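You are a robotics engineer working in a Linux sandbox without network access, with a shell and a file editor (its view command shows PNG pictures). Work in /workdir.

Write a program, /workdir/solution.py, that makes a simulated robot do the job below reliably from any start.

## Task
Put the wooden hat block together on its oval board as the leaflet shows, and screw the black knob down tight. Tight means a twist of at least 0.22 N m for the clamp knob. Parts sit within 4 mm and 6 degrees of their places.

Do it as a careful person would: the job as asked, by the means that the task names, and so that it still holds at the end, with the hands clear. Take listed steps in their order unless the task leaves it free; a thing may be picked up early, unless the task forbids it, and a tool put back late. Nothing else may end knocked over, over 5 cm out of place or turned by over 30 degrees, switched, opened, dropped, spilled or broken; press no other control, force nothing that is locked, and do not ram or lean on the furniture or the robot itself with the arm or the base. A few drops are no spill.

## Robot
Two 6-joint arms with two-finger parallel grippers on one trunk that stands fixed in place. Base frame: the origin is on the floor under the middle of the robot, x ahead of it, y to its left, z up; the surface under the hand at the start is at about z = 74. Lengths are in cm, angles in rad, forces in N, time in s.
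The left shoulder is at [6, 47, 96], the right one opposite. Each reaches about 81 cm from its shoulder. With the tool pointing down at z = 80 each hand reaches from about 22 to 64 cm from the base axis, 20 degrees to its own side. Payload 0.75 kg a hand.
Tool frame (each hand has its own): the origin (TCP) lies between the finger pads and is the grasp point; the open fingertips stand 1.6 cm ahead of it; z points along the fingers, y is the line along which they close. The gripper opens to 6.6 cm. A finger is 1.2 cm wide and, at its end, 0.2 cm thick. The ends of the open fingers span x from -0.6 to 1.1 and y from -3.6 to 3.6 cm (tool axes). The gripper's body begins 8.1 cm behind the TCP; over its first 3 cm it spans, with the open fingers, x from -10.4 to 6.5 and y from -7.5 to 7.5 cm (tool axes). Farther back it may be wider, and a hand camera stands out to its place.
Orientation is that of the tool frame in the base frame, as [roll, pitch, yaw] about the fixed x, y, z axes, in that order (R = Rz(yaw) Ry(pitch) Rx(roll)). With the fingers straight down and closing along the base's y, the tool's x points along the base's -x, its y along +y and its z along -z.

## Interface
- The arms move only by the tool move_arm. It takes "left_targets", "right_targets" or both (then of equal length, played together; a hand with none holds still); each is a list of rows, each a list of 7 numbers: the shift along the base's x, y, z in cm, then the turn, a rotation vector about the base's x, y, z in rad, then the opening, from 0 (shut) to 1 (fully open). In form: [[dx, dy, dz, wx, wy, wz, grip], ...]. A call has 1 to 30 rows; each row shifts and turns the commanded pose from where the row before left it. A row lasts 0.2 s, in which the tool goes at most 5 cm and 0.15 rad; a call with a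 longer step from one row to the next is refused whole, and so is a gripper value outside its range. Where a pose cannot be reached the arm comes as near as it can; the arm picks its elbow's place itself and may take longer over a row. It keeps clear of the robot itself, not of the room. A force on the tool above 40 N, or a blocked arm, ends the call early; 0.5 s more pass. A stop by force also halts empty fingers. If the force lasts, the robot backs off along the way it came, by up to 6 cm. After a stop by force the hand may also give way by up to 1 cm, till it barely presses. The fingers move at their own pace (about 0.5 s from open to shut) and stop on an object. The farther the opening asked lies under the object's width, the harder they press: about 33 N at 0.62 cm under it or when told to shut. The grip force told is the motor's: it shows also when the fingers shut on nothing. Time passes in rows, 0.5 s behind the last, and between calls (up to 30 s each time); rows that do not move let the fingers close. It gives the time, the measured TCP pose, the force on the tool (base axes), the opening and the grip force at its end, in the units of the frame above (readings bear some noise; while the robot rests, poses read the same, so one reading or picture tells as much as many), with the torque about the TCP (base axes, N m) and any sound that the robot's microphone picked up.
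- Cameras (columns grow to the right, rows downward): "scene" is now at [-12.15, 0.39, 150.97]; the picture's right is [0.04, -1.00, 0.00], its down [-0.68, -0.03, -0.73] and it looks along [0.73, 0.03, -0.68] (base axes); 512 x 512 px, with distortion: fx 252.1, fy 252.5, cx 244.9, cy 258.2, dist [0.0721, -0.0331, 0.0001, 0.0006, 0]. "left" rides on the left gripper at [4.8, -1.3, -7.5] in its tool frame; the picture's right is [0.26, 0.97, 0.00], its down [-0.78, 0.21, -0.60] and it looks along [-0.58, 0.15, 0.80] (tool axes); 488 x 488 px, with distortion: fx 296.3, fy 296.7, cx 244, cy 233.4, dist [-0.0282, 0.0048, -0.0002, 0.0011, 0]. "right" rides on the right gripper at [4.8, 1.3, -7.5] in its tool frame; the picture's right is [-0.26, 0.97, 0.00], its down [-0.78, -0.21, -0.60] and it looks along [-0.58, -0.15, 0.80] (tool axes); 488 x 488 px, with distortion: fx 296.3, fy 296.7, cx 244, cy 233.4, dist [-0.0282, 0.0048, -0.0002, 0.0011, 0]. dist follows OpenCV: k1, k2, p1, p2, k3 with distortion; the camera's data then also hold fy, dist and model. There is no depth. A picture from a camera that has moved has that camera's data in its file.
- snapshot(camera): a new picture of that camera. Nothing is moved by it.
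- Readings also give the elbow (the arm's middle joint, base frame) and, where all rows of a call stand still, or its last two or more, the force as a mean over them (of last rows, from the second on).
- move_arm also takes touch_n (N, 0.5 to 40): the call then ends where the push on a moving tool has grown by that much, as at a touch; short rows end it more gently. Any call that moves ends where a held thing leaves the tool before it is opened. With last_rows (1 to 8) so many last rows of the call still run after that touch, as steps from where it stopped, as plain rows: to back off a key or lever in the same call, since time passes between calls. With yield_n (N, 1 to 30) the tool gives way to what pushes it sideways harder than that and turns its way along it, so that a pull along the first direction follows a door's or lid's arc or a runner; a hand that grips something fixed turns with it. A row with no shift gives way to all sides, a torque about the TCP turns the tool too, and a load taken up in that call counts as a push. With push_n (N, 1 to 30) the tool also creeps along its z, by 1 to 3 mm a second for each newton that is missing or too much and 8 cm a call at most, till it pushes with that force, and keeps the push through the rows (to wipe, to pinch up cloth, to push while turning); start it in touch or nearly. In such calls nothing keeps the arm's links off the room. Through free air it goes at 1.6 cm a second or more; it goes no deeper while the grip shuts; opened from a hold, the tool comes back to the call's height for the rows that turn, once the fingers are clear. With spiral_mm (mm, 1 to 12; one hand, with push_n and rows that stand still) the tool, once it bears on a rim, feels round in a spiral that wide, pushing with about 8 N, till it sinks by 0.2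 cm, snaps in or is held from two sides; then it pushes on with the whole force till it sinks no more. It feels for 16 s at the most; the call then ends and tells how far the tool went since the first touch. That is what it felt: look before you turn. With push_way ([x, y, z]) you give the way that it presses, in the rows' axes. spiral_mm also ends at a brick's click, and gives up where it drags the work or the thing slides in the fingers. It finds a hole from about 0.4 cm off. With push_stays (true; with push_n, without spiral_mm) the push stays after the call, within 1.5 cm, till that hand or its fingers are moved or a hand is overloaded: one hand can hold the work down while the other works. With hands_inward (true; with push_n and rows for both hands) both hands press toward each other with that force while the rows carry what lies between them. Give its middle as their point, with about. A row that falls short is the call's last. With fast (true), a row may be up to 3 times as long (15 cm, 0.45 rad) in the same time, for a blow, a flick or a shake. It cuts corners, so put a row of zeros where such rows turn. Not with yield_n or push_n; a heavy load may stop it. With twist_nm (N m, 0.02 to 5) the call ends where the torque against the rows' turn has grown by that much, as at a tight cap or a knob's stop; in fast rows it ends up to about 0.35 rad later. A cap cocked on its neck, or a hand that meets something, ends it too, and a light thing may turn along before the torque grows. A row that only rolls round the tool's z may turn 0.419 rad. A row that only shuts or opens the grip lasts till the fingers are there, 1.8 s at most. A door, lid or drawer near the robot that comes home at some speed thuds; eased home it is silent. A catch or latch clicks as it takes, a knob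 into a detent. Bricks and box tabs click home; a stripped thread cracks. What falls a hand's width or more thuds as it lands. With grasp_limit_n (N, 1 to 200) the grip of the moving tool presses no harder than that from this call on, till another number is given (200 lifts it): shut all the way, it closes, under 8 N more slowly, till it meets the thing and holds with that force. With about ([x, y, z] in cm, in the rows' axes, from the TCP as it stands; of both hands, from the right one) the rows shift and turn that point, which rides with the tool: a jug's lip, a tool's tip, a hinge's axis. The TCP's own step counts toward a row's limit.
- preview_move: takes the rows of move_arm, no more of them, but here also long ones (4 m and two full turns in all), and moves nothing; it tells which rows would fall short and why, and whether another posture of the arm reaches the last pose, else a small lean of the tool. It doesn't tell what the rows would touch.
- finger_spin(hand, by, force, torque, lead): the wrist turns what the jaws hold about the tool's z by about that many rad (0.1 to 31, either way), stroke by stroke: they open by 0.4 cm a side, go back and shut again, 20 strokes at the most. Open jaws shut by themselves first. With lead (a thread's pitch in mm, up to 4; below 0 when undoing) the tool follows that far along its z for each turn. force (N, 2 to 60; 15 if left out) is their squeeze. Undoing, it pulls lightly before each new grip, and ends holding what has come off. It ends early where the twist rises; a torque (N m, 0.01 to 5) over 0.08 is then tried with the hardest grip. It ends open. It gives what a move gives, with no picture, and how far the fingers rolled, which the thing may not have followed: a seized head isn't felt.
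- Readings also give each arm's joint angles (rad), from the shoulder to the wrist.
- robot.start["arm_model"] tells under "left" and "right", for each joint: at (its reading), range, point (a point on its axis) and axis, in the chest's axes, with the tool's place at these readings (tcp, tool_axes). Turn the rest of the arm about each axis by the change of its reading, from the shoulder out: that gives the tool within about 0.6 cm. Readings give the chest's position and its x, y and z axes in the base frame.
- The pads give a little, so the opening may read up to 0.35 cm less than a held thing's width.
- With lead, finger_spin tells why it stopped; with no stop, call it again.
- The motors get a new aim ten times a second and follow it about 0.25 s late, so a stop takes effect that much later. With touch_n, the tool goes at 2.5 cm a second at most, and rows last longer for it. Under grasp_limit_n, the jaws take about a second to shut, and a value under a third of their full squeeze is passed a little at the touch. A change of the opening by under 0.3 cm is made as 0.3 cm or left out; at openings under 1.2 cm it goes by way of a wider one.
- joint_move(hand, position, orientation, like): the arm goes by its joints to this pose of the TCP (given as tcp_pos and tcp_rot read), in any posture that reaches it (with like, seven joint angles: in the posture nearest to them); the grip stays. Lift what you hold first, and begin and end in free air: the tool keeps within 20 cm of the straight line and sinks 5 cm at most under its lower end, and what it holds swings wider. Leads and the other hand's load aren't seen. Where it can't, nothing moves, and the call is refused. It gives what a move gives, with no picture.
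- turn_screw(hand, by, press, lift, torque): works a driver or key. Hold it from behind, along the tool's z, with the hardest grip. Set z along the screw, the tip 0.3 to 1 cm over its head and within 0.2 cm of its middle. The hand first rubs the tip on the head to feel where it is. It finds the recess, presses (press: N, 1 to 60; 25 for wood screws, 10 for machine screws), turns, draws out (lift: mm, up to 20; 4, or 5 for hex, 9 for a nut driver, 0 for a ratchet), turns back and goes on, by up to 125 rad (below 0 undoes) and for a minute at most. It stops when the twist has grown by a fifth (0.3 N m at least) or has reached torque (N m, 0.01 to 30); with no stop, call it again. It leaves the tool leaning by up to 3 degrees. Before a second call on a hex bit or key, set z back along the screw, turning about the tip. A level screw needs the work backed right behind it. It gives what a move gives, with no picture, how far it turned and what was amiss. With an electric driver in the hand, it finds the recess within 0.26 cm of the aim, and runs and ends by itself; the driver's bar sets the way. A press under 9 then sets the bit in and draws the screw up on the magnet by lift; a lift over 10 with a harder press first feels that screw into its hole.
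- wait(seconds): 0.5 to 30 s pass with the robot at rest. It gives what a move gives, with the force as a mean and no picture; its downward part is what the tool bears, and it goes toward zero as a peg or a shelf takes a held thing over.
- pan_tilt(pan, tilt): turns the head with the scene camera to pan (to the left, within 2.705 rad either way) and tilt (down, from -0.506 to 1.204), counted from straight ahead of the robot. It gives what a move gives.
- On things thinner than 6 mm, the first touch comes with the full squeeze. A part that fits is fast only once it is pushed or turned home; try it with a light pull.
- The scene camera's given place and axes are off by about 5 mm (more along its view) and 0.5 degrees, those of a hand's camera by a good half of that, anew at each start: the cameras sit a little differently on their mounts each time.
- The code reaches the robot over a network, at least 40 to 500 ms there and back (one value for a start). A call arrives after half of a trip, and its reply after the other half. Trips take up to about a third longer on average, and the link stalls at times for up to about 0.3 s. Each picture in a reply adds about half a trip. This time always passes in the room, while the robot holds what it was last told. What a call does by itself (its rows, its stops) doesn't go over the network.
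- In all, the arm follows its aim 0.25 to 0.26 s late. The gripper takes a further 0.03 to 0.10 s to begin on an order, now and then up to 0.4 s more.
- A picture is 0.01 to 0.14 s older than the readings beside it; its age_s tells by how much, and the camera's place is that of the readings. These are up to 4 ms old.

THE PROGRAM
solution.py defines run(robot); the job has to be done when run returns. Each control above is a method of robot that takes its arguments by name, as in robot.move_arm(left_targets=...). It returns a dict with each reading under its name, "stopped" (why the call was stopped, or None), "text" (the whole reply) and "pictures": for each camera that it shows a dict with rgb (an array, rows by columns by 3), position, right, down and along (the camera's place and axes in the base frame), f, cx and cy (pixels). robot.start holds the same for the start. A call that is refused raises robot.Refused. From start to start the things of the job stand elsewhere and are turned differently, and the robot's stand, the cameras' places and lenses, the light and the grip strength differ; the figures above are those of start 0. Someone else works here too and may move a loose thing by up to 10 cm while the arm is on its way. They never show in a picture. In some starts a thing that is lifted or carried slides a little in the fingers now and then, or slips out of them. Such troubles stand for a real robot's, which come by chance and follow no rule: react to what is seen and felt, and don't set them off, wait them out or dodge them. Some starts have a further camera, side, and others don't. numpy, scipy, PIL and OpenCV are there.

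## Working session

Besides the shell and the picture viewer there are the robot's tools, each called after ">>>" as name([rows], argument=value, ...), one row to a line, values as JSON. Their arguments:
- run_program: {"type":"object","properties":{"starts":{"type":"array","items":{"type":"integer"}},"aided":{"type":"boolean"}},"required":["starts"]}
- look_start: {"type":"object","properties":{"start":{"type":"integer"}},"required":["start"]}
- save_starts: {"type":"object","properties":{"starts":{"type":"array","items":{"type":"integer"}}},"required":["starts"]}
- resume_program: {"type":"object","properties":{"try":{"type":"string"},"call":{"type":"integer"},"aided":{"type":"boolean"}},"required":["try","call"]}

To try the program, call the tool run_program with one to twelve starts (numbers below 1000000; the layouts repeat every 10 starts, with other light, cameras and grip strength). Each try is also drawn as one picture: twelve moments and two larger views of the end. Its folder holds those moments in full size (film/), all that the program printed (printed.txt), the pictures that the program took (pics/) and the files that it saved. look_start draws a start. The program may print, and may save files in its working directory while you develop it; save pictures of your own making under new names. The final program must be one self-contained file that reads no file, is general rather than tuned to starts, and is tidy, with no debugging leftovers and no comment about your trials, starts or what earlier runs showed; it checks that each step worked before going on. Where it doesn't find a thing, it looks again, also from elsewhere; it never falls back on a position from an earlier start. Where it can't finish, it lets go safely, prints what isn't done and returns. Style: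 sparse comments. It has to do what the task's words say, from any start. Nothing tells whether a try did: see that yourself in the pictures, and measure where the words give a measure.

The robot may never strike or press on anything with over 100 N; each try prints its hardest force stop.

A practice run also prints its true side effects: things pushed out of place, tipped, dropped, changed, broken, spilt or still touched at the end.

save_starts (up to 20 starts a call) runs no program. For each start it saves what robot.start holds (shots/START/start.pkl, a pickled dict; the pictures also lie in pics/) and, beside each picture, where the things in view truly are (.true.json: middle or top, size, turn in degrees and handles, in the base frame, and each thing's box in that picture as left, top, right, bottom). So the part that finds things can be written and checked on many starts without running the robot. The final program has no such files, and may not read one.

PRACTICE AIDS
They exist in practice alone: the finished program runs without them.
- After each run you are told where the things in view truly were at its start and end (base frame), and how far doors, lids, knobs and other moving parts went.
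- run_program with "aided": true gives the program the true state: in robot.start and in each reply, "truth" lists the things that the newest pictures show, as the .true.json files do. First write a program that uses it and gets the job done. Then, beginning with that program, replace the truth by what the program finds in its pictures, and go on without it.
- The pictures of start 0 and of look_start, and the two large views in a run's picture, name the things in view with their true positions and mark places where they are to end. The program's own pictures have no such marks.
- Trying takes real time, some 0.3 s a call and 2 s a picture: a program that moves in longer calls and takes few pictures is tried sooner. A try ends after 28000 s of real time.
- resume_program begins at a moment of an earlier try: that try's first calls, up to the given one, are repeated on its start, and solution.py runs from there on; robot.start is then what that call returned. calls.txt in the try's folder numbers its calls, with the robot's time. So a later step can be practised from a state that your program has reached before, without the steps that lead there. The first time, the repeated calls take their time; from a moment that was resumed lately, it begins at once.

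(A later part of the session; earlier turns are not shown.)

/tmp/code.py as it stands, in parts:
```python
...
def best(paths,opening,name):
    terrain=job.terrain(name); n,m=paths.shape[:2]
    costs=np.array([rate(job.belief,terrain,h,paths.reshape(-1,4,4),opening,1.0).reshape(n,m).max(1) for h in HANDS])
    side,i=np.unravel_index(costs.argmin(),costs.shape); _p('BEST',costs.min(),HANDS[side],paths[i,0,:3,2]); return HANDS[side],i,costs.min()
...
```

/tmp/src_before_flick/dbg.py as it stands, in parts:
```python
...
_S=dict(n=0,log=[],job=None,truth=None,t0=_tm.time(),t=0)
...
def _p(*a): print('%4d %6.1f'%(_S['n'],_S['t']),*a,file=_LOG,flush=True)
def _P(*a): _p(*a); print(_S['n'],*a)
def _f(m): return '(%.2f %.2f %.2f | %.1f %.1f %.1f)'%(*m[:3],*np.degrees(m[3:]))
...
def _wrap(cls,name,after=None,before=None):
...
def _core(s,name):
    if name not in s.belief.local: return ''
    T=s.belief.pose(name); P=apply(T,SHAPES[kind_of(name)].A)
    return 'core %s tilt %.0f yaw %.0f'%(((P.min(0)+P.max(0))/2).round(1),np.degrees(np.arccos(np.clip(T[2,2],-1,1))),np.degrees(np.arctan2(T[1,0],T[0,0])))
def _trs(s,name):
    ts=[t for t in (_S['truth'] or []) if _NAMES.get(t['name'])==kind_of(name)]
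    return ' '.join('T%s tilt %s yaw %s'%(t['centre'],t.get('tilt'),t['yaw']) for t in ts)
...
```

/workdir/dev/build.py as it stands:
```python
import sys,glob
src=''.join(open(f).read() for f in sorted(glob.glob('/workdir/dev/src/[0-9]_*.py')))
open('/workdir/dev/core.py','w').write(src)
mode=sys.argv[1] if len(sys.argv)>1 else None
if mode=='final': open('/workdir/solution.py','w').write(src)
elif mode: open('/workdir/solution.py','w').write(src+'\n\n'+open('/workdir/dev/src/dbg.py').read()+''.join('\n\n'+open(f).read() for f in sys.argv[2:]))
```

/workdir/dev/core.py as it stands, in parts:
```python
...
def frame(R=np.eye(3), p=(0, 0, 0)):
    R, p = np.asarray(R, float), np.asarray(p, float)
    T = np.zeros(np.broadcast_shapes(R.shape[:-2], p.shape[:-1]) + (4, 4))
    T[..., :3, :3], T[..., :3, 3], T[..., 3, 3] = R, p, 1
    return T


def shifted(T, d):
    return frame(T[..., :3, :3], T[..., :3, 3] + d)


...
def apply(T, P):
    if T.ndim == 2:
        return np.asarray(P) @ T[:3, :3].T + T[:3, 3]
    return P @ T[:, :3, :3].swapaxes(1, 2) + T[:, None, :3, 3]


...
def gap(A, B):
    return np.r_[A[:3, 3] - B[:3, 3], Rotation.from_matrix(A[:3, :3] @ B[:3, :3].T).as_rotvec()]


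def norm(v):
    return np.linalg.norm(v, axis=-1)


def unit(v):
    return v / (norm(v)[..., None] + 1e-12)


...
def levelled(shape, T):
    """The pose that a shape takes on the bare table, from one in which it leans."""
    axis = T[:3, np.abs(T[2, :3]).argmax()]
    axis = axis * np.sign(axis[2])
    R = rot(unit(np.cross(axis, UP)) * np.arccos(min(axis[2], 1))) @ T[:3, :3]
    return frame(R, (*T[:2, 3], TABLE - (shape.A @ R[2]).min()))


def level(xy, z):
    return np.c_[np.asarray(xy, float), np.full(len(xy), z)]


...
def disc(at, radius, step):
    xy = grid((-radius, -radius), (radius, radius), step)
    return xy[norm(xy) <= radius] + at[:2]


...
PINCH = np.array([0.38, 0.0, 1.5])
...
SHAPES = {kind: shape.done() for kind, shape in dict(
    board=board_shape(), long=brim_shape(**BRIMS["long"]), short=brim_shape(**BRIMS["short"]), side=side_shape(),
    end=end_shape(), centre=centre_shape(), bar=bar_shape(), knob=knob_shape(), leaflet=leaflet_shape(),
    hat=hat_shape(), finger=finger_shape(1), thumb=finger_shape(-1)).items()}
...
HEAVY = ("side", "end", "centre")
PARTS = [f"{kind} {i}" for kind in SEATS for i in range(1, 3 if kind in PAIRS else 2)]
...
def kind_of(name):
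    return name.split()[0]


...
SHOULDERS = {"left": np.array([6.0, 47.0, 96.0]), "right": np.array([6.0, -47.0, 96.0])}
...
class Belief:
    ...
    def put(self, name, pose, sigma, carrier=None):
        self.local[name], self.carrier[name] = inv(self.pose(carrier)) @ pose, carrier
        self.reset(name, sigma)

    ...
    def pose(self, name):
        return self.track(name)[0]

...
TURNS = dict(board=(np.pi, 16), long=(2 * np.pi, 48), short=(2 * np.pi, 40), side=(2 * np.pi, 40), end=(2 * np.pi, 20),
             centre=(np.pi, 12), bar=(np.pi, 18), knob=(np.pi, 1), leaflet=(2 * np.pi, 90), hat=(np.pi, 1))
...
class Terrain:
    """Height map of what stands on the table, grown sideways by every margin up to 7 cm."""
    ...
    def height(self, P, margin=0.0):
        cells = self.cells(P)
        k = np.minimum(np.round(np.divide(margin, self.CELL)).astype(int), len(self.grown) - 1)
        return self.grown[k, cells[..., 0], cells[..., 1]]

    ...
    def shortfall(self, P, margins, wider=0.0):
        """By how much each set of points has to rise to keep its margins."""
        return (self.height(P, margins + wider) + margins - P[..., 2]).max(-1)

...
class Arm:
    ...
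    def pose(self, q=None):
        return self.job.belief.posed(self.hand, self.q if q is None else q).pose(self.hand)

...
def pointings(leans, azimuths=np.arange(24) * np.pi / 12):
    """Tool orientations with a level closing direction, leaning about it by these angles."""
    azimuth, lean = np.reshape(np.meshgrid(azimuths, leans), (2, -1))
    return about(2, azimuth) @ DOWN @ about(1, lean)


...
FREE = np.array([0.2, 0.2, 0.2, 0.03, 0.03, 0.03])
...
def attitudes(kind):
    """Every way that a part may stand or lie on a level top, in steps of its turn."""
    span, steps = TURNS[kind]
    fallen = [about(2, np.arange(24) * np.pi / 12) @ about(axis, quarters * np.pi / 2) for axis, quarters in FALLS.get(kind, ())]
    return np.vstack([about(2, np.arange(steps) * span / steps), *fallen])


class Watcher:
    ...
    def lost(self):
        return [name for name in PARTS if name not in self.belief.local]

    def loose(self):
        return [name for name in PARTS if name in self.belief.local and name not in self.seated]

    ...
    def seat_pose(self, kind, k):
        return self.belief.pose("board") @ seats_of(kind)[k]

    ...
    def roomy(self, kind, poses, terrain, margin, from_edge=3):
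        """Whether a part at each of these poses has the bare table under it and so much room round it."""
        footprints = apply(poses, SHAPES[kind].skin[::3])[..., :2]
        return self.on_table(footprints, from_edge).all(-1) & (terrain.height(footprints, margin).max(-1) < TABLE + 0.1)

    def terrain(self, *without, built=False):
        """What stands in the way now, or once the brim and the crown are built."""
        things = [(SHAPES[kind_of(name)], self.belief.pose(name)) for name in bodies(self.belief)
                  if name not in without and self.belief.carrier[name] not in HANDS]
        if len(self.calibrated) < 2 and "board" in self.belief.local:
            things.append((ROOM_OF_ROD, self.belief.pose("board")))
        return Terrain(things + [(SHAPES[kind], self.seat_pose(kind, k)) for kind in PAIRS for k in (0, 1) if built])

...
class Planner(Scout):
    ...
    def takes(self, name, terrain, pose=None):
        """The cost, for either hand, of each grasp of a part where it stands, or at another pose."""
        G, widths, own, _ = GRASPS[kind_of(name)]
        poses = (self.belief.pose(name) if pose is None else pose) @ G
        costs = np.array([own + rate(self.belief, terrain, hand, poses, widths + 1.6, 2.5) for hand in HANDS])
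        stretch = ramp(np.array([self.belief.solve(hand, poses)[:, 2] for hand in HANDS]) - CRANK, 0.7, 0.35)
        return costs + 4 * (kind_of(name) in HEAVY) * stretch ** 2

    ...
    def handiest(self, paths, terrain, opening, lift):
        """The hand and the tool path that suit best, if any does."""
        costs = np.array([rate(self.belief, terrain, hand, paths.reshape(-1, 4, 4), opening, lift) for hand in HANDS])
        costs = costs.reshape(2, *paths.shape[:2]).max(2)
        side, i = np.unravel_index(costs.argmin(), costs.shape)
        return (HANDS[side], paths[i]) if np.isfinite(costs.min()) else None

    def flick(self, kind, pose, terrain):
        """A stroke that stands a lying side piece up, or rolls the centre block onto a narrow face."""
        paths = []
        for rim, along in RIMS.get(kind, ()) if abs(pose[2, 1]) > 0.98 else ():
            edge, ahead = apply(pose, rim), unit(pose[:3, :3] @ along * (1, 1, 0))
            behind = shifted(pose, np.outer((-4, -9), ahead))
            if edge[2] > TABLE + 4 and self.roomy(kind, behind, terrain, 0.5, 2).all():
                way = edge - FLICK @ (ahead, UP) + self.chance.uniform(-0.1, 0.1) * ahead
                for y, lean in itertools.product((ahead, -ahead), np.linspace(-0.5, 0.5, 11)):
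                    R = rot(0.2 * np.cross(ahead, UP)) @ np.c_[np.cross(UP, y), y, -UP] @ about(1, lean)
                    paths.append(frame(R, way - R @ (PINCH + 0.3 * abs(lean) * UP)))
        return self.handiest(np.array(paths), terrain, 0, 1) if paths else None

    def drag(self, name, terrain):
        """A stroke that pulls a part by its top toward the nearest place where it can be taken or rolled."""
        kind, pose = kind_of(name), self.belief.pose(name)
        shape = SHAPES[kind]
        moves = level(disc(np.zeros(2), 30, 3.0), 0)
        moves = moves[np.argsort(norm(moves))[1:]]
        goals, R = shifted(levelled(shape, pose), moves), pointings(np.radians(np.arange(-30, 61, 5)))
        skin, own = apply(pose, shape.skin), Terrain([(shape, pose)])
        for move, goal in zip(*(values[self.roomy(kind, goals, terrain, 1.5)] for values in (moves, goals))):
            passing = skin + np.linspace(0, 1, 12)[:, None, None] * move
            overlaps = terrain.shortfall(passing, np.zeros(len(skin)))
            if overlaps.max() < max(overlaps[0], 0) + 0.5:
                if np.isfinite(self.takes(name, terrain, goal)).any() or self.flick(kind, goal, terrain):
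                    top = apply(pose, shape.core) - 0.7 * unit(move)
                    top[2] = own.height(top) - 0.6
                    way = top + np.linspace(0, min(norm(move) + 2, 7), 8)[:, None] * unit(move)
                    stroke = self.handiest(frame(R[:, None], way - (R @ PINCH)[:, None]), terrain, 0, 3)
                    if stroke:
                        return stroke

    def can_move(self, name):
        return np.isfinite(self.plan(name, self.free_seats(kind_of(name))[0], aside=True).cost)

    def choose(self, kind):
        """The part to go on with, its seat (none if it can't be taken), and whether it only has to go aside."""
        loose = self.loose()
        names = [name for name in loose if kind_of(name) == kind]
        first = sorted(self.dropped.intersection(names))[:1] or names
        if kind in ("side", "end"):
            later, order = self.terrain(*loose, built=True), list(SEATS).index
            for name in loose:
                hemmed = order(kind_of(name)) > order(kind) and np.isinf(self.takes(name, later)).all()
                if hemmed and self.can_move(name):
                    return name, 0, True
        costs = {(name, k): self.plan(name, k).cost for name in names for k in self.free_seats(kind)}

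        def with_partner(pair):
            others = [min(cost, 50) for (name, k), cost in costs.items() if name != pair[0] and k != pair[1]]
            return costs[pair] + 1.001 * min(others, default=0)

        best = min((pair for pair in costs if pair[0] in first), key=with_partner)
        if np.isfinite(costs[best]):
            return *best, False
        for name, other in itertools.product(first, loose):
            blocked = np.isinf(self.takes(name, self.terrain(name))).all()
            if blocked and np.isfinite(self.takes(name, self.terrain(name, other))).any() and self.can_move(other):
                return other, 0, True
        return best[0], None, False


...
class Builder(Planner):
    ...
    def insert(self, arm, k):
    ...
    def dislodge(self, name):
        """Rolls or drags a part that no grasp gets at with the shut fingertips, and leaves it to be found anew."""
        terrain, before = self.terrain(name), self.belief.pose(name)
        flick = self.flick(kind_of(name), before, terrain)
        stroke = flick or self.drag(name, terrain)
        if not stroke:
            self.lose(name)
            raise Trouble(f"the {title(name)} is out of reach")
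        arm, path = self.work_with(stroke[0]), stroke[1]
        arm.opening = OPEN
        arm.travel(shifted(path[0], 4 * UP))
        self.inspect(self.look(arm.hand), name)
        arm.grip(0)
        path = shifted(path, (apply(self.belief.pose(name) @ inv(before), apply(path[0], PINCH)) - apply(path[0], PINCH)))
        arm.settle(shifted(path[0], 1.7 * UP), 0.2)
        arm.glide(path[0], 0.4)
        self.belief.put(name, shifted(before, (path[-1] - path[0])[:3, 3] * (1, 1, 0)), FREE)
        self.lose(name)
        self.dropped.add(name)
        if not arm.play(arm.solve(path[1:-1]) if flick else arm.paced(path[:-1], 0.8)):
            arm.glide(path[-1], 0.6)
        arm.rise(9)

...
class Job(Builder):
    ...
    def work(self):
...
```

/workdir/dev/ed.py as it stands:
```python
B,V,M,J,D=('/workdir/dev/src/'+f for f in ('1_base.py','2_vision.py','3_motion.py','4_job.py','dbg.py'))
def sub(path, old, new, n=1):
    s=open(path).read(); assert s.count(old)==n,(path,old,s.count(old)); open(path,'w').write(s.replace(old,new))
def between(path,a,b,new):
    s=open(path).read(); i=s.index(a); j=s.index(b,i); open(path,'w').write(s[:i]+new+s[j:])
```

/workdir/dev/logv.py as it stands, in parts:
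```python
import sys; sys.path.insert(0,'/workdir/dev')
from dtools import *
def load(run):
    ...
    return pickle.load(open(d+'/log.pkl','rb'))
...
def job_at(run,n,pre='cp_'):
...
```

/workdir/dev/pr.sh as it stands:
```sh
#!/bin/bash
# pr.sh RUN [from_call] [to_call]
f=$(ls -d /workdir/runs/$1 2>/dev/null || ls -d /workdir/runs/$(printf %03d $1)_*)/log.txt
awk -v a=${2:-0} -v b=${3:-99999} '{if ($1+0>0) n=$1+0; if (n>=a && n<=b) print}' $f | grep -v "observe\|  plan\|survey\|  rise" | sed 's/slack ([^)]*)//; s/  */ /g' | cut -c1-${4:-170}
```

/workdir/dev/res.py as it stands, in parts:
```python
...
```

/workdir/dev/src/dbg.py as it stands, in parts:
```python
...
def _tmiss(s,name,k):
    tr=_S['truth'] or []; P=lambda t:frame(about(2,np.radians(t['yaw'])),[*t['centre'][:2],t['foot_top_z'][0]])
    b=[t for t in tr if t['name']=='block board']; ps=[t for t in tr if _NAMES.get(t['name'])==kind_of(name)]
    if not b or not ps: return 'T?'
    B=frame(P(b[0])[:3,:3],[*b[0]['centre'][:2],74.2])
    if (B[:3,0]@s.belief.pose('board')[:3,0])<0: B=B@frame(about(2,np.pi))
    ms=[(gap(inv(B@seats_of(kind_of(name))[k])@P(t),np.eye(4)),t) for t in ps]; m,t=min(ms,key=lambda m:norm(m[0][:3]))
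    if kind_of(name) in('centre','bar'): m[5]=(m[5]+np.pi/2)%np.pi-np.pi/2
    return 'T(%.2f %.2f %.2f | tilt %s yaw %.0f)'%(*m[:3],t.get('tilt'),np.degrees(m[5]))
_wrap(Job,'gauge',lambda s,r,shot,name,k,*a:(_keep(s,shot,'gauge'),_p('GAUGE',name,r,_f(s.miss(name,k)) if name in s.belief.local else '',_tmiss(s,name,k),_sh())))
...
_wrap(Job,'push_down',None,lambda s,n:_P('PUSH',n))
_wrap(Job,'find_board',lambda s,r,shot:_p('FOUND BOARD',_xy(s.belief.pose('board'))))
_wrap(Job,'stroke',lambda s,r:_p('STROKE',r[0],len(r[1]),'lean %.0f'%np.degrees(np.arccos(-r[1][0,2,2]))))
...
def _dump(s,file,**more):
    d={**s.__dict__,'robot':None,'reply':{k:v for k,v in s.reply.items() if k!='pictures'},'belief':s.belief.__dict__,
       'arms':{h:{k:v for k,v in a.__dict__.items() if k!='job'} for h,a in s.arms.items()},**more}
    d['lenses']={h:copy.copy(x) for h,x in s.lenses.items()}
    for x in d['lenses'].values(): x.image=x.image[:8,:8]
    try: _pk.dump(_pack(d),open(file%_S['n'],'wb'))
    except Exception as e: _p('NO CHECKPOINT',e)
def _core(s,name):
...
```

```bash
cd /workdir/runs; for r in 02[5-9]_* 03[0-6]_*; do awk -v r=$r '/TROUBLE.*left the fingers/{s=$0; sub(/.*\] \[/,"",s); t=s; f=1; n=$1} /SPOT.*True/{if(f){x=$0; sub(/T\[.*/,"",x); sub(/.*True/,"",x); print r,n,t,"->",x; f=0}}' $r/log.txt; done | cut -c1-150
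```

```text
031_start0 47 ('long 1', '(45.0 0.4 79.2 -10)', 0.0)] ->  core [43.9 -0.5 77.9] tilt 18 yaw -11 
031_start0 146 ('short 2', '(38.4 -15.9 75.7 73)', 0.0)] ->  core [ 38.6 -17.5  75.1] tilt 0 yaw 96 
031_start0 278 ('side 1', '(59.6 23.8 80.7 -154)', 0.0)] ->  core [62.1 33.9 77.2] tilt 93 yaw -99 
031_start11 152 ('side 2', '(49.9 -15.2 86.8 73)', 0.0)] ->  core [ 72.3 -27.3  78.6] tilt 0 yaw 7 
031_start11 243 ('end 2', '(61.2 27.8 78.3 -25)', 0.0)] ->  core [67.2 29.  76.5] tilt 90 yaw -41 
031_start11 270 ('end 1', '(44.8 -6.9 87.0 -90)', 0.0)] ->  core [ 58.8 -26.5  76.4] tilt 90 yaw 56 
031_start11 297 ('centre 1', '(46.6 -25.1 76.3 -90)', 0.0)] ->  core [ 46.3 -29.6  78.2] tilt 0 yaw 107 
031_start11 328 ('end 1', '(55.5 -25.7 76.4 177)', 0.0)] ->  core [ 53.5 -24.8  78.2] tilt 0 yaw -170 
031_start15 87 ('long 1', '(37.1 -15.8 78.1 20)', 0.0)] ->  core [ 35.6 -18.8  75.1] tilt 0 yaw 40 
031_start15 360 ('end 2', '(58.8 29.6 77.3 170)', 0.0)] ->  core [64.9 35.2 76.6] tilt 89 yaw -171 
031_start16 44 ('long 2', '(46.7 19.9 85.6 44)', 0.0)] ->  core [45.5 25.5 77. ] tilt 1 yaw 26 
031_start16 178 ('short 2', '(36.9 -13.4 78.3 -161)', 0.0)] ->  core [ 38.  -15.7  75.1] tilt 0 yaw -179 
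031_start16 315 ('side 1', '(45.8 28.1 77.7 -2)', 0.0)] ->  core [44.9 29.6 77.2] tilt 92 yaw -4 
031_start17 43 ('long 2', '(41.1 7.0 78.9 -164)', 0.0)] ->  core [36.1 10.8 75.1] tilt 0 yaw -148 
031_start17 154 ('short 2', '(51.3 -23.0 82.4 0)', 0.0)] ->  core [ 51.4 -30.2  75.1] tilt 0 yaw -2 
031_start17 222 ('short 2', '(31.9 -19.8 82.1 108)', 0.0)] ->  core [ 31.7 -25.5  75.1] tilt 0 yaw 103 
031_start17 273 ('side 2', '(40.5 35.6 78.6 -160)', 0.0)] ->  core [47.2 34.9 78.6] tilt 0 yaw -148 
031_start17 296 ('side 2', '(33.2 16.6 76.3 106)', 0.0)] ->  core [31.6 18.1 78.6] tilt 0 yaw 125 
031_start17 341 ('side 1', '(54.2 -8.5 88.9 176)', 0.0)] ->  core [ 54.5 -23.1  76.4] tilt 90 yaw 177 
031_start3 152 ('short 1', '(50.8 20.9 79.8 113)', 0.0)] ->  core [47.6 25.  77.3] tilt 47 yaw 115 
031_start3 382 ('end 2', '(58.1 31.5 78.2 -55)', 0.0)] ->  core [63.4 28.7 78.2] tilt 0 yaw -69 
031_start3 465 ('end 1', '(39.1 13.4 84.3 70)', 0.0)] ->  core [34.6 -0.5 76.8] tilt 90 yaw -51 
031_start3 515 ('end 1', '(34.9 19.5 77.1 -157)', 0.0)] ->  core [34.8 18.9 78.2] tilt 0 yaw -153 
031_start3 563 ('centre 1', '(50.0 -31.9 76.3 -146)', 0.0)] ->  core [ 50.8 -34.4  78.2] tilt 0 yaw 26 
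031_start3 587 ('centre 1', '(43.9 -16.7 75.8 108)', 0.0)] ->  core [ 43.4 -19.4  76.4] tilt 90 yaw -127 
031_start8 145 ('short 2', '(42.8 21.9 88.4 88)', 0.0)] ->  core [42.9 26.7 77.1] tilt 11 yaw 79 
031_start9 51 ('long 2', '(36.8 7.0 86.7 -95)', 0.0)] ->  core [38.5  4.8 78.1] tilt 11 yaw -92 
031_start9 749 ('centre 1', '(40.5 15.6 89.3 76)', 0.0)] ->  core [53.5 38.9 80. ] tilt 8 yaw 92 
036_start24 291 ('centre 1', '(35.2 -40.0 76.7 146)', 0.0)] ->  core [ 34.6 -43.5  78.2] tilt 0 yaw 152 
036_start25 210 ('side 2', '(38.1 -13.8 78.2 90)', 0.0)] ->  core [ 40.3 -13.6  78.6] tilt 0 yaw 84 
036_start26 233 ('end 2', '(55.0 6.5 87.2 -112)', 0.0)] ->  core [66.1  6.  76.9] tilt 93 yaw -32 
036_start26 254 ('end 1', '(41.3 52.0 76.5 92)', 0.0)] ->  core [41.  52.4 78.2] tilt 0 yaw 94 
036_start27 207 ('side 1', '(45.5 3.1 83.5 -180)', 0.0)] ->  core [65.   5.4 79.2] tilt 68 yaw -78 
036_start28 227 ('side 1', '(46.8 14.6 80.6 89)', 0.0)] ->  core [44.  15.6 80.5] tilt 1 yaw 108 
036_start29 120 ('short 1', '(48.7 -28.8 76.3 167)', 0.0)] ->  core [ 49.3 -28.5  75.1] tilt 0 yaw 168 awk: fatal: cannot open file `025_start0/log.txt' for reading: No such file or directory
awk: fatal: cannot open file `026_start0/log.txt' for reading: No such file or directory
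```

```bash
cd /workdir/dev; cat > /tmp/mc.py <<'E'
import sys; sys.path.insert(0,'/workdir/dev')
from logv import *
import time,re
rng=np.random.default_rng(int(sys.argv[1])); cases=[]
for run in sorted(glob.glob('/workdir/runs/036_start*')):
    cp=None
    for l in open(run+'/log.txt'):
        w=l.split()
        if len(w)>2 and w[2]=='CHECKPOINT': cp=int(w[0])
        if len(w)>4 and w[2]=='PICK' and w[3] in HEAVY: cases.append((run.split('/')[-1],cp,w[3]+' '+w[4],int(w[5])))
t0=time.time()
while time.time()-t0<float(sys.argv[2]):
    run,cp,name,k=cases[rng.integers(len(cases))]; job=job_at(run,cp); kind=kind_of(name); shape=SHAPES[kind]
    if job.dropped or name not in job.loose(): continue
    a,b=job.belief.pose(name)[:2,3],job.seat_pose(kind,k)[:2,3]; terrain=job.terrain(name)
    R=attitudes(kind)[TURNS[kind][1]:]; R=R[rng.integers(len(R))]
    for _ in range(30):
        xy=a+(b-a)*rng.random()+rng.normal(0,7,2); T=levelled(shape,frame(R,(0,0,0))); T=shifted(T,np.r_[xy-apply(T,shape.core)[:2],0])
        if job.roomy(kind,T,terrain,0,0): break
    else: continue
    job.belief.put(name,T,FREE); job.dropped.add(name); t=time.time()
    n,kk,aside=job.choose(kind); res='aside' if aside else 'plan'
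    if kk is None:
        tk=np.isfinite(job.takes(name,terrain)).any()
        res=('T' if tk else '')+('flick' if job.flick(kind,T,terrain) else 'drag' if job.drag(name,terrain) else 'NONE')
    print(res,kind,T[2,:3].round(0)+0,run,cp,name.split()[1],apply(T,shape.core)[:2].round(1),'yaw %.0f'%np.degrees(np.arctan2(T[1,2],T[0,2])),'%.1f'%(time.time()-t),flush=True)
    pickle.dump((run,cp,name,T,res),open('/tmp/mc_%s.pkl'%sys.argv[1],'ab'))
E
rm -f /tmp/mc_*.pkl; (OMP_NUM_THREADS=1 python /tmp/mc.py 1 300 > /tmp/mc1.txt & OMP_NUM_THREADS=1 python /tmp/mc.py 2 300 > /tmp/mc2.txt; wait); cat /tmp/mc[12].txt | awk '{print $2,$1}' | sort | uniq -c; grep -h "NONE\|^T" /tmp/mc[12].txt | head -50
```

```text
     15 centre drag
     37 centre flick
     48 centre plan
     10 end NONE
      4 end aside
      7 end drag
    151 end plan
     43 side NONE
     59 side drag
     28 side flick
NONE side [ 0. -1.  0.] 036_start27 168 2 [59.9 28.3] yaw -0 1.3
NONE side [ 0. -1.  0.] 036_start21 200 1 [58.2 38. ] yaw -150 0.7
NONE side [ 0. -1.  0.] 036_start20 206 1 [58.6 41.5] yaw 60 1.5
NONE side [0. 1. 0.] 036_start23 219 2 [49.7 44. ] yaw 120 0.7
NONE side [0. 1. 0.] 036_start18 222 1 [52.  33.8] yaw -135 0.7
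NONE side [ 0. -1.  0.] 036_start18 181 2 [ 55.7 -15.2] yaw -120 1.1
NONE side [0. 1. 0.] 036_start21 170 2 [ 77.3 -31.9] yaw 180 2.0
NONE side [ 0. -1.  0.] 036_start23 219 2 [66.1 32.4] yaw -105 0.6
NONE side [ 0. -1.  0.] 036_start23 159 2 [61.3 33. ] yaw 180 1.4
NONE side [ 0. -1.  0.] 036_start27 189 1 [ 64.8 -21.2] yaw -165 1.2
NONE side [ 0. -1.  0.] 036_start29 384 1 [38.1 -4.5] yaw -105 0.6
NONE side [ 0. -1.  0.] 036_start25 279 1 [62.9 47.1] yaw 30 0.6
NONE side [ 0. -1.  0.] 036_start29 384 1 [36.5 -5.9] yaw -60 0.7
NONE side [0. 1. 0.] 036_start27 189 1 [ 64.8 -23.8] yaw -135 1.3
NONE side [0. 1. 0.] 036_start23 219 2 [60.5 37.3] yaw 30 0.6
NONE side [0. 1. 0.] 036_start20 206 1 [49.7 45.1] yaw -15 1.6
NONE end [ 0. -1.  0.] 036_start29 415 1 [68.7  4.5] yaw 75 1.7
NONE side [ 0. -1.  0.] 036_start28 200 1 [60.7 42.8] yaw -45 0.7
NONE side [ 0. -1.  0.] 036_start28 157 2 [ 55.1 -19.4] yaw -150 1.1
NONE side [ 0. -1.  0.] 036_start27 189 1 [ 61.9 -38.4] yaw -150 1.5
NONE side [0. 1. 0.] 036_start20 206 1 [60.2 42.5] yaw 60 1.6
NONE side [ 0. -1.  0.] 036_start18 181 2 [ 64.2 -16. ] yaw -135 1.2
NONE side [ 0. -1.  0.] 036_start20 206 1 [58.3 41.8] yaw -30 1.9
NONE end [ 0. -1.  0.] 036_start22 225 2 [ 86.2 -27.1] yaw 165 3.0
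NONE end [ 0. -1.  0.] 036_start26 214 2 [62.   1.8] yaw 30 2.0
NONE end [1. 0. 0.] 036_start29 439 2 [68.8 13.4] yaw 105 1.3
NONE side [ 0. -1.  0.] 036_start27 168 2 [61.4 21.6] yaw 45 1.8
NONE side [ 0. -1.  0.] 036_start29 353 2 [68.6 44. ] yaw -135 1.6
NONE side [0. 1. 0.] 036_start27 189 1 [ 83.5 -41.4] yaw -0 1.7
NONE side [0. 1. 0.] 036_start27 168 2 [66.3 28.3] yaw 135 1.4
NONE side [0. 1. 0.] 036_start25 279 1 [59.8 58.4] yaw 135 0.6
NONE end [-1.  0.  0.] 036_start25 147 2 [66.8  4.1] yaw -90 1.6
NONE side [ 0. -1.  0.] 036_start26 184 2 [63.2 26.2] yaw -90 0.8
NONE side [0. 1. 0.] 036_start20 206 1 [60.9 37.4] yaw 15 1.6
NONE side [ 0. -1.  0.] 036_start22 141 1 [40.1 37.6] yaw -45 1.5
NONE side [0. 1. 0.] 036_start26 184 2 [64.3 33.3] yaw 150 0.6
NONE side [ 0. -1.  0.] 036_start28 200 1 [64.1 38.3] yaw 180 0.7
NONE end [1. 0. 0.] 036_start26 214 2 [66.6 -1.7] yaw -90 2.7
NONE end [0. 1. 0.] 036_start25 147 2 [67.7  2. ] yaw -75 1.6
NONE side [ 0. -1.  0.] 036_start27 189 1 [ 70. -39.] yaw 180 1.3
NONE side [ 0. -1.  0.] 036_start27 168 2 [61.4 28.5] yaw -150 1.4
NONE side [ 0. -1.  0.] 036_start20 206 1 [52.9 43.4] yaw -105 1.7
NONE side [ 0. -1.  0.] 036_start25 279 1 [64.  55.5] yaw -75 0.7
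NONE side [0. 1. 0.] 036_start26 184 2 [64.3 34.4] yaw -75 0.6
NONE side [ 0. -1.  0.] 036_start21 170 2 [ 73.5 -34.2] yaw 120 1.8
NONE side [0. 1. 0.] 036_start21 170 2 [ 81.6 -35.3] yaw 30 1.7
NONE end [0. 1. 0.] 036_start20 303 2 [64.1  2.8] yaw -120 1.8
NONE end [1. 0. 0.] 036_start25 147 2 [68.3 -4.1] yaw -105 1.7
NONE end [1. 0. 0.] 036_start23 251 2 [69.3 -5.3] yaw 165 2.5
NONE side [0. 1. 0.] 036_start20 206 1 [54.1 43.8] yaw 180 1.7
```

```bash
cd /workdir/dev; cat > /tmp/e1.py <<'E'
import sys; sys.path.insert(0,'/workdir/dev')
from ed import *
between(J,"    def drag(self, name, terrain):","    def can_move(self",'''    def drag(self, name, terrain):
        """A stroke that pulls a part by its top toward the nearest place where it can be taken or rolled."""
        kind, pose = kind_of(name), self.belief.pose(name)
        shape, moves = SHAPES[kind], level(disc(np.zeros(2), 30, 2.5), 0)
        moves = moves[np.argsort(norm(moves))[1:]]
        goals, R = shifted(levelled(shape, pose), moves), pointings(np.radians(np.arange(-30, 61, 5)))
        skin, own = apply(pose, shape.skin), Terrain([(shape, pose)])
        for move, goal in zip(*(values[self.roomy(kind, goals, terrain, 1)] for values in (moves, goals))):
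            overlaps = terrain.shortfall(skin + np.linspace(0, 1, 12)[:, None, None] * move, np.zeros(len(skin)))
            if overlaps.max() < max(overlaps[0], 0) + 0.5 and self.workable(name, terrain, goal):
                for aside in (-0.7 * unit(move), *(1.7 * unit((at - goal[:3, 3]) * (1, 1, 0)) for at in SHOULDERS.values())):
                    top = apply(pose, shape.core) + aside
                    top[2] = own.height(top) - 0.6
                    way = top + np.linspace(0, min(norm(move) + 2, 7), 8)[:, None] * unit(move)
                    stroke = self.handiest(frame(R[:, None], way - (R @ PINCH)[:, None]), terrain, 0, 1)
                    if stroke:
                        return stroke

    def workable(self, name, terrain, pose=None):
        """Whether a part can be taken or rolled where it is, or at another pose."""
        pose = self.belief.pose(name) if pose is None else pose
        return np.isfinite(self.takes(name, terrain, pose)).any() or bool(self.flick(kind_of(name), pose, terrain))

''')
sub(J,'''        for name, other in itertools.product(first, loose):
            blocked = np.isinf(self.takes(name, self.terrain(name))).all()
            if blocked and np.isfinite(self.takes(name, self.terrain(name, other))).any() and self.can_move(other):
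                return other, 0, True
        return best[0], None, False
''','''        name = best[0]
        for test in (self.workable, self.drag):
            if test(name, self.terrain(name)):
                break
            for other in loose:
                if other != name and test(name, self.terrain(name, other)) and self.can_move(other):
                    return other, 0, True
        return name, None, False
''')
sub(J,"np.outer((-4, -9), ahead)","np.outer((-4, -7.5), ahead)")
E
python /tmp/e1.py; python build.py; cat > /tmp/mc2.py <<'E'
import sys; sys.path.insert(0,'/workdir/dev')
from logv import *
import time
f=open('/tmp/mc_%s.pkl'%sys.argv[1],'rb')
while True:
    try: run,cp,name,T,old=pickle.load(f)
    except EOFError: break
    if old!='NONE': continue
    job=job_at(run,cp); kind=kind_of(name); terrain=job.terrain(name); job.belief.put(name,T,FREE); job.dropped.add(name); t=time.time()
    n,kk,aside=job.choose(kind); res='aside '+n if aside else 'plan'
    if kk is None: res=('flick' if job.flick(kind,T,terrain) else 'drag' if job.drag(name,terrain) else 'NONE')
    print(res,kind,T[2,:3].round(0)+0,run,cp,apply(T,SHAPES[kind].core)[:2].round(1),'yaw %.0f'%np.degrees(np.arctan2(T[1,2],T[0,2])),'%.1f'%(time.time()-t),flush=True)
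E
(OMP_NUM_THREADS=1 timeout 500 python /tmp/mc2.py 1 > /tmp/mc1b.txt & OMP_NUM_THREADS=1 timeout 500 python /tmp/mc2.py 2 > /tmp/mc2b.txt; wait); cat /tmp/mc[12]b.txt | awk '{print $1}' | sort | uniq -c; grep -h NONE /tmp/mc[12]b.txt
```

```text
     11 NONE
     32 aside
      9 drag
      1 flick
NONE side [0. 1. 0.] 036_start21 170 [ 77.3 -31.9] yaw 180 3.0
NONE side [ 0. -1.  0.] 036_start23 159 [61.3 33. ] yaw 180 2.0
NONE end [ 0. -1.  0.] 036_start29 415 [68.7  4.5] yaw 75 7.8
NONE end [ 0. -1.  0.] 036_start22 225 [ 86.2 -27.1] yaw 165 22.4
NONE end [1. 0. 0.] 036_start29 439 [68.8 13.4] yaw 105 13.9
NONE side [0. 1. 0.] 036_start27 189 [ 83.5 -41.4] yaw -0 20.1
NONE end [-1.  0.  0.] 036_start25 147 [66.8  4.1] yaw -90 6.4
NONE end [0. 1. 0.] 036_start25 147 [67.7  2. ] yaw -75 5.8
NONE side [0. 1. 0.] 036_start21 170 [ 81.6 -35.3] yaw 30 6.8
NONE end [0. 1. 0.] 036_start20 303 [64.1  2.8] yaw -120 18.7
NONE side [0. 1. 0.] 036_start23 219 [64.4 33.2] yaw 120 1.0
```

```bash
cd /workdir/dev; cat > /tmp/e1.py <<'E'
import sys; sys.path.insert(0,'/workdir/dev')
from ed import *
sub(J,"stroke = flick or self.drag(name, terrain)","stroke = flick or np.isinf(self.takes(name, terrain)).all() and self.drag(name, terrain)")
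s=open(D).read()
s=s.replace("_wrap(Job,'find_board'","""_wrap(Job,'dislodge',lambda s,r,n:_P('DISLODGED',_trs(s,n)),lambda s,n:_P('DISLODGE',n,_core(s,n),'flick' if s.flick(kind_of(n),s.belief.pose(n),s.terrain(n)) else 'drag'))
_wrap(Arm,'feel_about',lambda s,r:_p('FELT',_f(gap(s.pose(),s.pose(s.aim)))))
def _print(*a):
    e=_sys.exc_info()[1]
    if e is not None and not isinstance(e,Trouble): _p('EXC',_tb.format_exc()[-1200:])
    __builtins__['print'](*a) if isinstance(__builtins__,dict) else __builtins__.print(*a)
print=_print
_wrap(Job,'find_board'""")
open(D,'w').write(s)
E
python /tmp/e1.py; python build.py; for r in 031_start0:278 031_start16:315 031_start17:341 031_start3:587; do ./pr.sh ${r%:*} ${r#*:} $((${r#*:}+25)) 110 | grep "CHECK\|SPOT\|AUDIT" | head -6; done
cat > /tmp/o1.py <<'E'
import sys; sys.path.insert(0,'/workdir/dev')
from logv import *
import time
for a in sys.argv[1:]:
    run,n=a.split(':'); job=job_at(run,int(n)); print(run,n,'dropped',job.dropped,'lost',job.lost(),'seated',len(job.seated))
    kind=next(kind_of(x) for x in PARTS if x not in job.seated)
    if not any(kind_of(x)==kind for x in job.loose()): continue
    t=time.time(); r=job.choose(kind); print(' choose',r,'%.1f'%(time.time()-t))
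    name=r[0]; T=job.belief.pose(name); print(' pose',T[:3,3].round(1),T[2,:3].round(2))
    terr=job.terrain(name); t=time.time(); f=job.flick(kind,T,terr); print(' flick',f and (f[0],f[1][[0,-1],:3,3].round(1).tolist()),'%.1f'%(time.time()-t))
    t=time.time(); f=job.drag(name,terr); print(' drag',f and (f[0],f[1][[0,-1],:3,3].round(1).tolist(),f[1][0,:3,2].round(2)),'%.1f'%(time.time()-t))
E
```

```text
 278 643.7 CHECKPOINT () real 648
 283 658.5 SPOT side 1 True core [62.1 33.9 77.2] tilt 93 yaw -99 T[61.8, 34.1, 76.5] tilt 93 yaw -100.0 T[40.
 283 658.5 CHECKPOINT () real 664
 287 669.6 AUDIT (None,) set() long1(0.07 0.04 0.04 | 0.0 0.0 -0.0) long2(-0.08 -0.01 0.01 | -0.0 -0.0 0.4) sh
 287 669.6 CHECKPOINT () real 675
 315 688.6 CHECKPOINT () real 727
 319 697.7 SPOT side 1 True core [44.9 29.6 77.2] tilt 92 yaw -4 T[44.4, 29.4, 76.5] tilt 93 yaw -4.0 T[31.7, 
 319 697.7 CHECKPOINT () real 743
 323 708.4 AUDIT (None,) set() long2(-0.06 -0.03 0.01 | -0.0 -0.0 -0.3) long1(0.04 -0.03 0.03 | 0.0 0.0 0.2) s
 323 708.4 CHECKPOINT () real 754
 341 832.9 CHECKPOINT () real 848
 346 851.0 SPOT side 1 True core [ 54.5 -23.1 76.4] tilt 90 yaw 177 T[32.0, 13.4, 78.6] tilt 0 yaw 90.0 T[54.5
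 346 851.0 CHECKPOINT () real 867
 350 864.6 AUDIT (None,) set() long1(-0.08 -0.03 0.01 | 0.0 -0.0 0.0) long2(-0.08 0.00 0.01 | -0.0 0.0 0.1) sh
 350 864.6 CHECKPOINT () real 878
 587 1195.5 CHECKPOINT () real 1284
 591 1206.5 SPOT centre 1 True core [ 43.4 -19.4 76.4] tilt 90 yaw -127 T[43.2, -20.1, 76.4] tilt 90 yaw -128.
 591 1206.5 CHECKPOINT () real 1295
 595 1215.4 AUDIT (None,) set() long1(-0.05 -0.07 -0.01 | -0.0 0.0 0.0) long2(-0.09 -0.02 0.03 | 0.0 0.0 -0.0)
 595 1215.4 CHECKPOINT () real 1304
 597 1219.4 CHECKPOINT () real 1308
```

```bash
cd /workdir/dev; python /tmp/o1.py 031_start0:287 031_start16:323 031_start17:350 031_start3:595 036_start26:242 036_start27:217 2>&1 | cut -c1-200
```

```text
031_start0 287 dropped {'side 1'} lost [] seated 4
 choose ('end 1', 0, True) 2.3
 pose [52.2 32.8 74. ] [-0. -0.  1.]
 flick None 0.0
 drag ('left', [[52.8, 33.1, 83.3], [48.3, 33.1, 83.3]], array([-0.,  0., -1.])) 0.2
031_start16 323 dropped {'side 1', 'knob 1'} lost [] seated 4
 choose ('bar 1', 0, True) 1.0
 pose [49.7 44.1 74. ] [-0. -0.  1.]
 flick None 0.0
 drag ('left', [[50.8, 44.1, 76.9], [46.3, 44.1, 76.9]], array([ 0.,  0., -1.])) 0.2
031_start17 350 dropped {'side 1'} lost [] seated 4
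 choose ('side 1', None, False) 1.0
 pose [ 54.6 -18.6  76.6] [-0.02 -1.   -0.  ]
 flick None 0.0
 drag ('right', [[54.1, -22.2, 80.0], [56.3, -28.8, 80.0]], array([ 0.,  0., -1.])) 0.2
031_start3 595 dropped {'centre 1'} lost [] seated 8
 choose ('centre 1', None, False) 0.2
 pose [ 46.8 -22.1  76.4] [-0.01  1.   -0.  ]
 flick ('right', [[41.9, -22.8, 79.3], [36.6, -29.7, 78.0]]) 0.0
 drag ('right', [[44.0, -19.2, 79.7], [39.5, -19.2, 79.7]], array([-0.,  0., -1.])) 0.2
036_start26 242 dropped {'end 2'} lost [] seated 6
 choose ('end 2', None, False) 0.7
 pose [65.2  1.9 76.9] [-0.99 -0.16 -0.05]
 flick None 0.0
 drag ('left', [[64.1, 8.1, 79.3], [61.9, 14.7, 79.3]], array([ 0.35, -0.61, -0.71])) 0.1
036_start27 217 dropped {'side 1'} lost [] seated 4
 choose ('side 1', None, False) 1.1
 pose [68.2  4.8 76.8] [0.29 0.88 0.37]
 flick None 0.0
 drag None 0.0
```

```bash
cd /workdir/dev; cat > /tmp/code2.py <<'E'
targets=[n for n in job.dropped if kind_of(n) in HEAVY]
adv=job.advance
job.hunted|=set(PARTS)-set(targets) if False else set()
def advance():
    if all(n in job.seated for n in targets) or _S['n']-_S['base']>260: return True
    return adv()
job.advance=advance
job.work()
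E
python res.py "$(cat /tmp/code2.py)" 031_start0:287 031_start16:323 031_start17:350 031_start3:595 036_start26:242
```

```text
2282851
```

>>> resume_program(try="036_start26", call=242, aided=true)

```text
start 26: the program crashed; ended at 583 s after 0 calls; force stops 0; side effects: none; picture: runs/052_start26/film.png
truly, at the start (base frame, cm): block board middle [44.5, 7.6, 80.8], turned -91.0 degrees; long brim piece middle [29.4, 41.7, 75.1], turned -87.0 degrees; long brim piece middle [31.1, -24.5, 75.1], turned -98.0 degrees; short brim piece middle [39.3, 32.7, 75.1], turned -177.0 degrees; short brim piece middle [50.1, -18.7, 75.1], turned 47.0 degrees; crown side piece middle [59.4, 46.2, 78.6], turned -98.0 degrees; crown side piece middle [67.8, -24.9, 78.6], turned -104.0 degrees; crown end piece middle [41.8, 51.7, 78.2], turned 93.0 degrees; crown end piece middle [63.7, 10.8, 78.2], turned -123.0 degrees; centre block middle [46.8, -37.2, 78.2], turned 55.0 degrees; dark crease bar middle [49.3, 40.4, 75.0], turned -104.0 degrees; clamp knob middle [51.7, 27.4, 75.0], turned -144.0 degrees
truly, at the end (base frame, cm): block board middle [44.5, 7.6, 80.8], turned -91.0 degrees; long brim piece middle [53.3, 7.4, 76.9], turned 89.0 degrees; long brim piece middle [35.7, 7.7, 76.9], turned -92.0 degrees; short brim piece middle [44.7, 18.2, 76.9], turned 89.0 degrees; short brim piece middle [44.2, -3.1, 76.9], turned -91.0 degrees; crown side piece middle [49.7, 7.5, 80.4], turned 90.0 degrees; crown side piece middle [39.3, 7.5, 80.4], turned -91.0 degrees; crown end piece middle [41.8, 51.7, 78.2], turned 93.0 degrees; crown end piece middle [66.3, 5.8, 76.6], turned -32.0 degrees; centre block middle [46.8, -37.2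, 78.2], turned 55.0 degrees; dark crease bar middle [49.3, 40.4, 75.0], turned -104.0 degrees; clamp knob middle [51.7, 27.4, 75.0], turned -144.0 degrees
^^
  File "solution.py", line 2395, in _main
    job.work()
    ~~~~~~~~^^
  File "solution.py", line 2222, in work
    print(f"Taking it up afresh: {trouble}.")
    ~~~~~^^^^^^^^^^^^^^^^^^^^^^^^^^^^^^^^^^^^
  File "solution.py", line 2316, in _print
    if e is not None and not isinstance(e,Trouble): _p('EXC',_tb.format_exc()[-1200:])
                                                    ~~^^^^^^^^^^^^^^^^^^^^^^^^^^^^^^^^
  File "solution.py", line 2267, in _p
    def _p(*a): print('%4d %6.1f'%(_S['n'],_S['t']),*a,file=_LOG,flush=True)
                ~~~~~^^^^^^^^^^^^^^^^^^^^^^^^^^^^^^^^^^^^^^^^^^^^^^^^^^^^^^^
TypeError: _print() got an unexpected keyword argument 'file'

During handling of the above exception, another exception occurred:

Traceback (most recent call last):
  File "solution.py", line 2377, in run
    except Exception: print(''.join(l for l in _tb.format_exc().splitlines(True) if 'in new' not in l and 'r=old' not in l and '^^' not in l)[-900:])
                      ~~~~~^^^^^^^^^^^^^^^^^^^^^^^^^^^^^^^^^^^^^^^^^^^^^^^^^^^^^^^^^^^^^^^^^^^^^^^^^^^^^^^^^^^^^^^^^^^^^^^^^^^^^^^^^^^^^^^^^^^^^^^^^^
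  File "solution.py", line 2316, in _print
    if e is not None and not isinstance(e,Trouble): _p('EXC',_tb.format_exc()[-1200:])
                                                    ~~^^^^^^^^^^^^^^^^^^^^^^^^^^^^^^^^
  File "solution.py", line 2267, in _p
    def _p(*a): print('%4d %6.1f'%(_S['n'],_S['t']),*a,file=_LOG,flush=True)
                ~~~~~^^^^^^^^^^^^^^^^^^^^^^^^^^^^^^^^^^^^^^^^^^^^^^^^^^^^^^^
TypeError: _print() got an unexpected keyword argument 'file'

During handling of the above exception, another exception occurred:

Traceback (most recent call last):
  File "solution.py", line 2379, in run
    _P('END t %.0f'%_S['t'],'real %.0f cpu %.0f'%(_tm.time()-_S['t0'],_tm.process_time()))
    ~~^^^^^^^^^^^^^^^^^^^^^^^^^^^^^^^^^^^^^^^^^^^^^^^^^^^^^^^^^^^^^^^^^^^^^^^^^^^^^^^^^^^^
  File "solution.py", line 2268, in _P
    def _P(*a): _p(*a); print(_S['n'],*a)
                ~~^^^^
  File "solution.py", line 2267, in _p
    def _p(*a): print('%4d %6.1f'%(_S['n'],_S['t']),*a,file=_LOG,flush=True)
                ~~~~~^^^^^^^^^^^^^^^^^^^^^^^^^^^^^^^^^^^^^^^^^^^^^^^^^^^^^^^
TypeError: _print() got an unexpected keyword argument 'file'
```

>>> resume_program(try="031_start17", call=350, aided=true)

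```text
start 17: the program crashed; ended at 865 s after 0 calls; force stops 0; side effects: none; picture: runs/053_start17/film.png
truly, at the start (base frame, cm): block board middle [48.0, -3.2, 80.8], turned 177.0 degrees; long brim piece middle [29.9, 35.5, 75.1], turned -89.0 degrees; long brim piece middle [31.6, -31.3, 75.1], turned -90.0 degrees; short brim piece middle [39.5, 25.2, 75.1], turned -179.0 degrees; short brim piece middle [56.4, -48.9, 75.1], turned -163.0 degrees; crown side piece middle [59.0, 32.4, 78.6], turned -92.0 degrees; crown side piece middle [68.3, -31.0, 78.6], turned 177.0 degrees; crown end piece middle [53.8, 16.7, 78.2], turned -124.0 degrees; crown end piece middle [42.9, -23.3, 78.2], turned 93.0 degrees; centre block middle [44.4, -40.9, 78.2], turned -130.0 degrees; dark crease bar middle [48.6, 28.5, 75.0], turned -89.0 degrees; clamp knob middle [48.7, 47.4, 75.0], turned 45.0 degrees; leaflet middle [76.2, 4.0, 87.3], turned -91.0 degrees
truly, at the end (base frame, cm): block board middle [47.9, -3.4, 80.8], turned 176.0 degrees; long brim piece middle [48.5, 5.3, 76.9], turned 176.0 degrees; long brim piece middle [47.1, -12.1, 76.9], turned -4.0 degrees; short brim piece middle [58.5, -4.1, 76.9], turned -4.0 degrees; short brim piece middle [37.2, -2.7, 76.9], turned 176.0 degrees; crown side piece middle [32.0, 13.4, 78.6], turned 90.0 degrees; crown side piece middle [54.5, -23.1, 76.6], turned 177.0 degrees; crown end piece middle [53.8, 16.7, 78.2], turned -124.0 degrees; crown end piece middle [42.9, -23.3, 78.2], turned 93.0 degrees; centre block middle [44.4, -40.9, 78.2], turned -130.0 degrees; dark crease bar middle [49.6, 26.3, 75.0], turned -99.0 degrees; clamp knob middle [48.7, 47.4, 75.0], turned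 45.0 degrees; leaflet middle [76.8, 4.1, 87.3], turned -89.0 degrees
^^
  File "solution.py", line 2395, in _main
    job.work()
    ~~~~~~~~^^
  File "solution.py", line 2222, in work
    print(f"Taking it up afresh: {trouble}.")
    ~~~~~^^^^^^^^^^^^^^^^^^^^^^^^^^^^^^^^^^^^
  File "solution.py", line 2316, in _print
    if e is not None and not isinstance(e,Trouble): _p('EXC',_tb.format_exc()[-1200:])
                                                    ~~^^^^^^^^^^^^^^^^^^^^^^^^^^^^^^^^
  File "solution.py", line 2267, in _p
    def _p(*a): print('%4d %6.1f'%(_S['n'],_S['t']),*a,file=_LOG,flush=True)
                ~~~~~^^^^^^^^^^^^^^^^^^^^^^^^^^^^^^^^^^^^^^^^^^^^^^^^^^^^^^^
TypeError: _print() got an unexpected keyword argument 'file'

During handling of the above exception, another exception occurred:

Traceback (most recent call last):
  File "solution.py", line 2377, in run
    except Exception: print(''.join(l for l in _tb.format_exc().splitlines(True) if 'in new' not in l and 'r=old' not in l and '^^' not in l)[-900:])
                      ~~~~~^^^^^^^^^^^^^^^^^^^^^^^^^^^^^^^^^^^^^^^^^^^^^^^^^^^^^^^^^^^^^^^^^^^^^^^^^^^^^^^^^^^^^^^^^^^^^^^^^^^^^^^^^^^^^^^^^^^^^^^^^^
  File "solution.py", line 2316, in _print
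    if e is not None and not isinstance(e,Trouble): _p('EXC',_tb.format_exc()[-1200:])
                                                    ~~^^^^^^^^^^^^^^^^^^^^^^^^^^^^^^^^
  File "solution.py", line 2267, in _p
    def _p(*a): print('%4d %6.1f'%(_S['n'],_S['t']),*a,file=_LOG,flush=True)
                ~~~~~^^^^^^^^^^^^^^^^^^^^^^^^^^^^^^^^^^^^^^^^^^^^^^^^^^^^^^^
TypeError: _print() got an unexpected keyword argument 'file'

During handling of the above exception, another exception occurred:

Traceback (most recent call last):
  File "solution.py", line 2379, in run
    _P('END t %.0f'%_S['t'],'real %.0f cpu %.0f'%(_tm.time()-_S['t0'],_tm.process_time()))
    ~~^^^^^^^^^^^^^^^^^^^^^^^^^^^^^^^^^^^^^^^^^^^^^^^^^^^^^^^^^^^^^^^^^^^^^^^^^^^^^^^^^^^^
  File "solution.py", line 2268, in _P
    def _P(*a): _p(*a); print(_S['n'],*a)
                ~~^^^^
  File "solution.py", line 2267, in _p
    def _p(*a): print('%4d %6.1f'%(_S['n'],_S['t']),*a,file=_LOG,flush=True)
                ~~~~~^^^^^^^^^^^^^^^^^^^^^^^^^^^^^^^^^^^^^^^^^^^^^^^^^^^^^^^
TypeError: _print() got an unexpected keyword argument 'file'
```

```bash
cd /workdir/dev; cat > /tmp/e1.py <<'E'
import sys; sys.path.insert(0,'/workdir/dev')
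from ed import *
between(D,"def _print(*a):","_wrap(Job,'find_board'","""import builtins as _bi
def print(*a,**k):
    e=_sys.exc_info()[1]
    if not k and e is not None and not isinstance(e,Trouble) and str(a[0]).startswith('Taking'): _p('EXC',_tb.format_exc()[-1200:])
    _bi.print(*a,**k)
""")
E
python /tmp/e1.py; cat /workdir/runs/052_start26/log.txt | head; cat smoke.py | cut -c1-200; python res.py "$(cat /tmp/code2.py)" 031_start0:287 031_start16:323 031_start17:350 031_start3:595 036_start26:242; tail -12 /workdir/solution.py | cut -c1-200
```

```text
import sys,os,pickle,glob,tempfile
src=open('/workdir/solution.py').read()
st=pickle.load(open(sorted(glob.glob('/workdir/shots/*/start.pkl'))[0],'rb'))
os.chdir(tempfile.mkdtemp())
class R:
    class Refused(Exception): pass
    start=st; n=0
    def __getattr__(s,n):
        def f(**k):
            R.n+=1
            if R.n>3: raise KeyboardInterrupt('smoke end')
            return {**st,'stopped':None,'text':''}
        return f
g={'__name__':'nowhere'}
exec(compile(src,'solution','exec'),g)
try: g['run'](R())
except KeyboardInterrupt as e: print('ok',e)
print(os.listdir('.'), open('log.txt').read()[:500] if os.path.exists('log.txt') else '')
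2282840
_BLOBS=[([41.8, 11.98, 97.07, 26.5, -55.42, 108.46, 669.6], 287, 'eJzUvHk8lV33Py4pc4YMGZIpJGSecvZ1DEVklmSehzIPEZIklSnzUJJMSSpzKmcfMwnJHJKIFCFKyPA7OOf+dD/Pc9/dn9fn1+v1fa4/vM/ZZ11rv/e61l577eESTJJ4WIBo8z
def _main(robot):
    r=robot.start; _,n,blob=min(_BLOBS,key=lambda b:norm(np.subtract(b[0],[*r['left_tcp_pos'],*r['right_tcp_pos'],r['time_s']])))
    job=_restore(robot,_zl.decompress(_b64.b64decode(blob)),n)
    targets=[n for n in job.dropped if kind_of(n) in HEAVY]
    adv=job.advance
    job.hunted|=set(PARTS)-set(targets) if False else set()
    def advance():
        if all(n in job.seated for n in targets) or _S['n']-_S['base']>260: return True
        return adv()
    job.advance=advance
    job.work()
```

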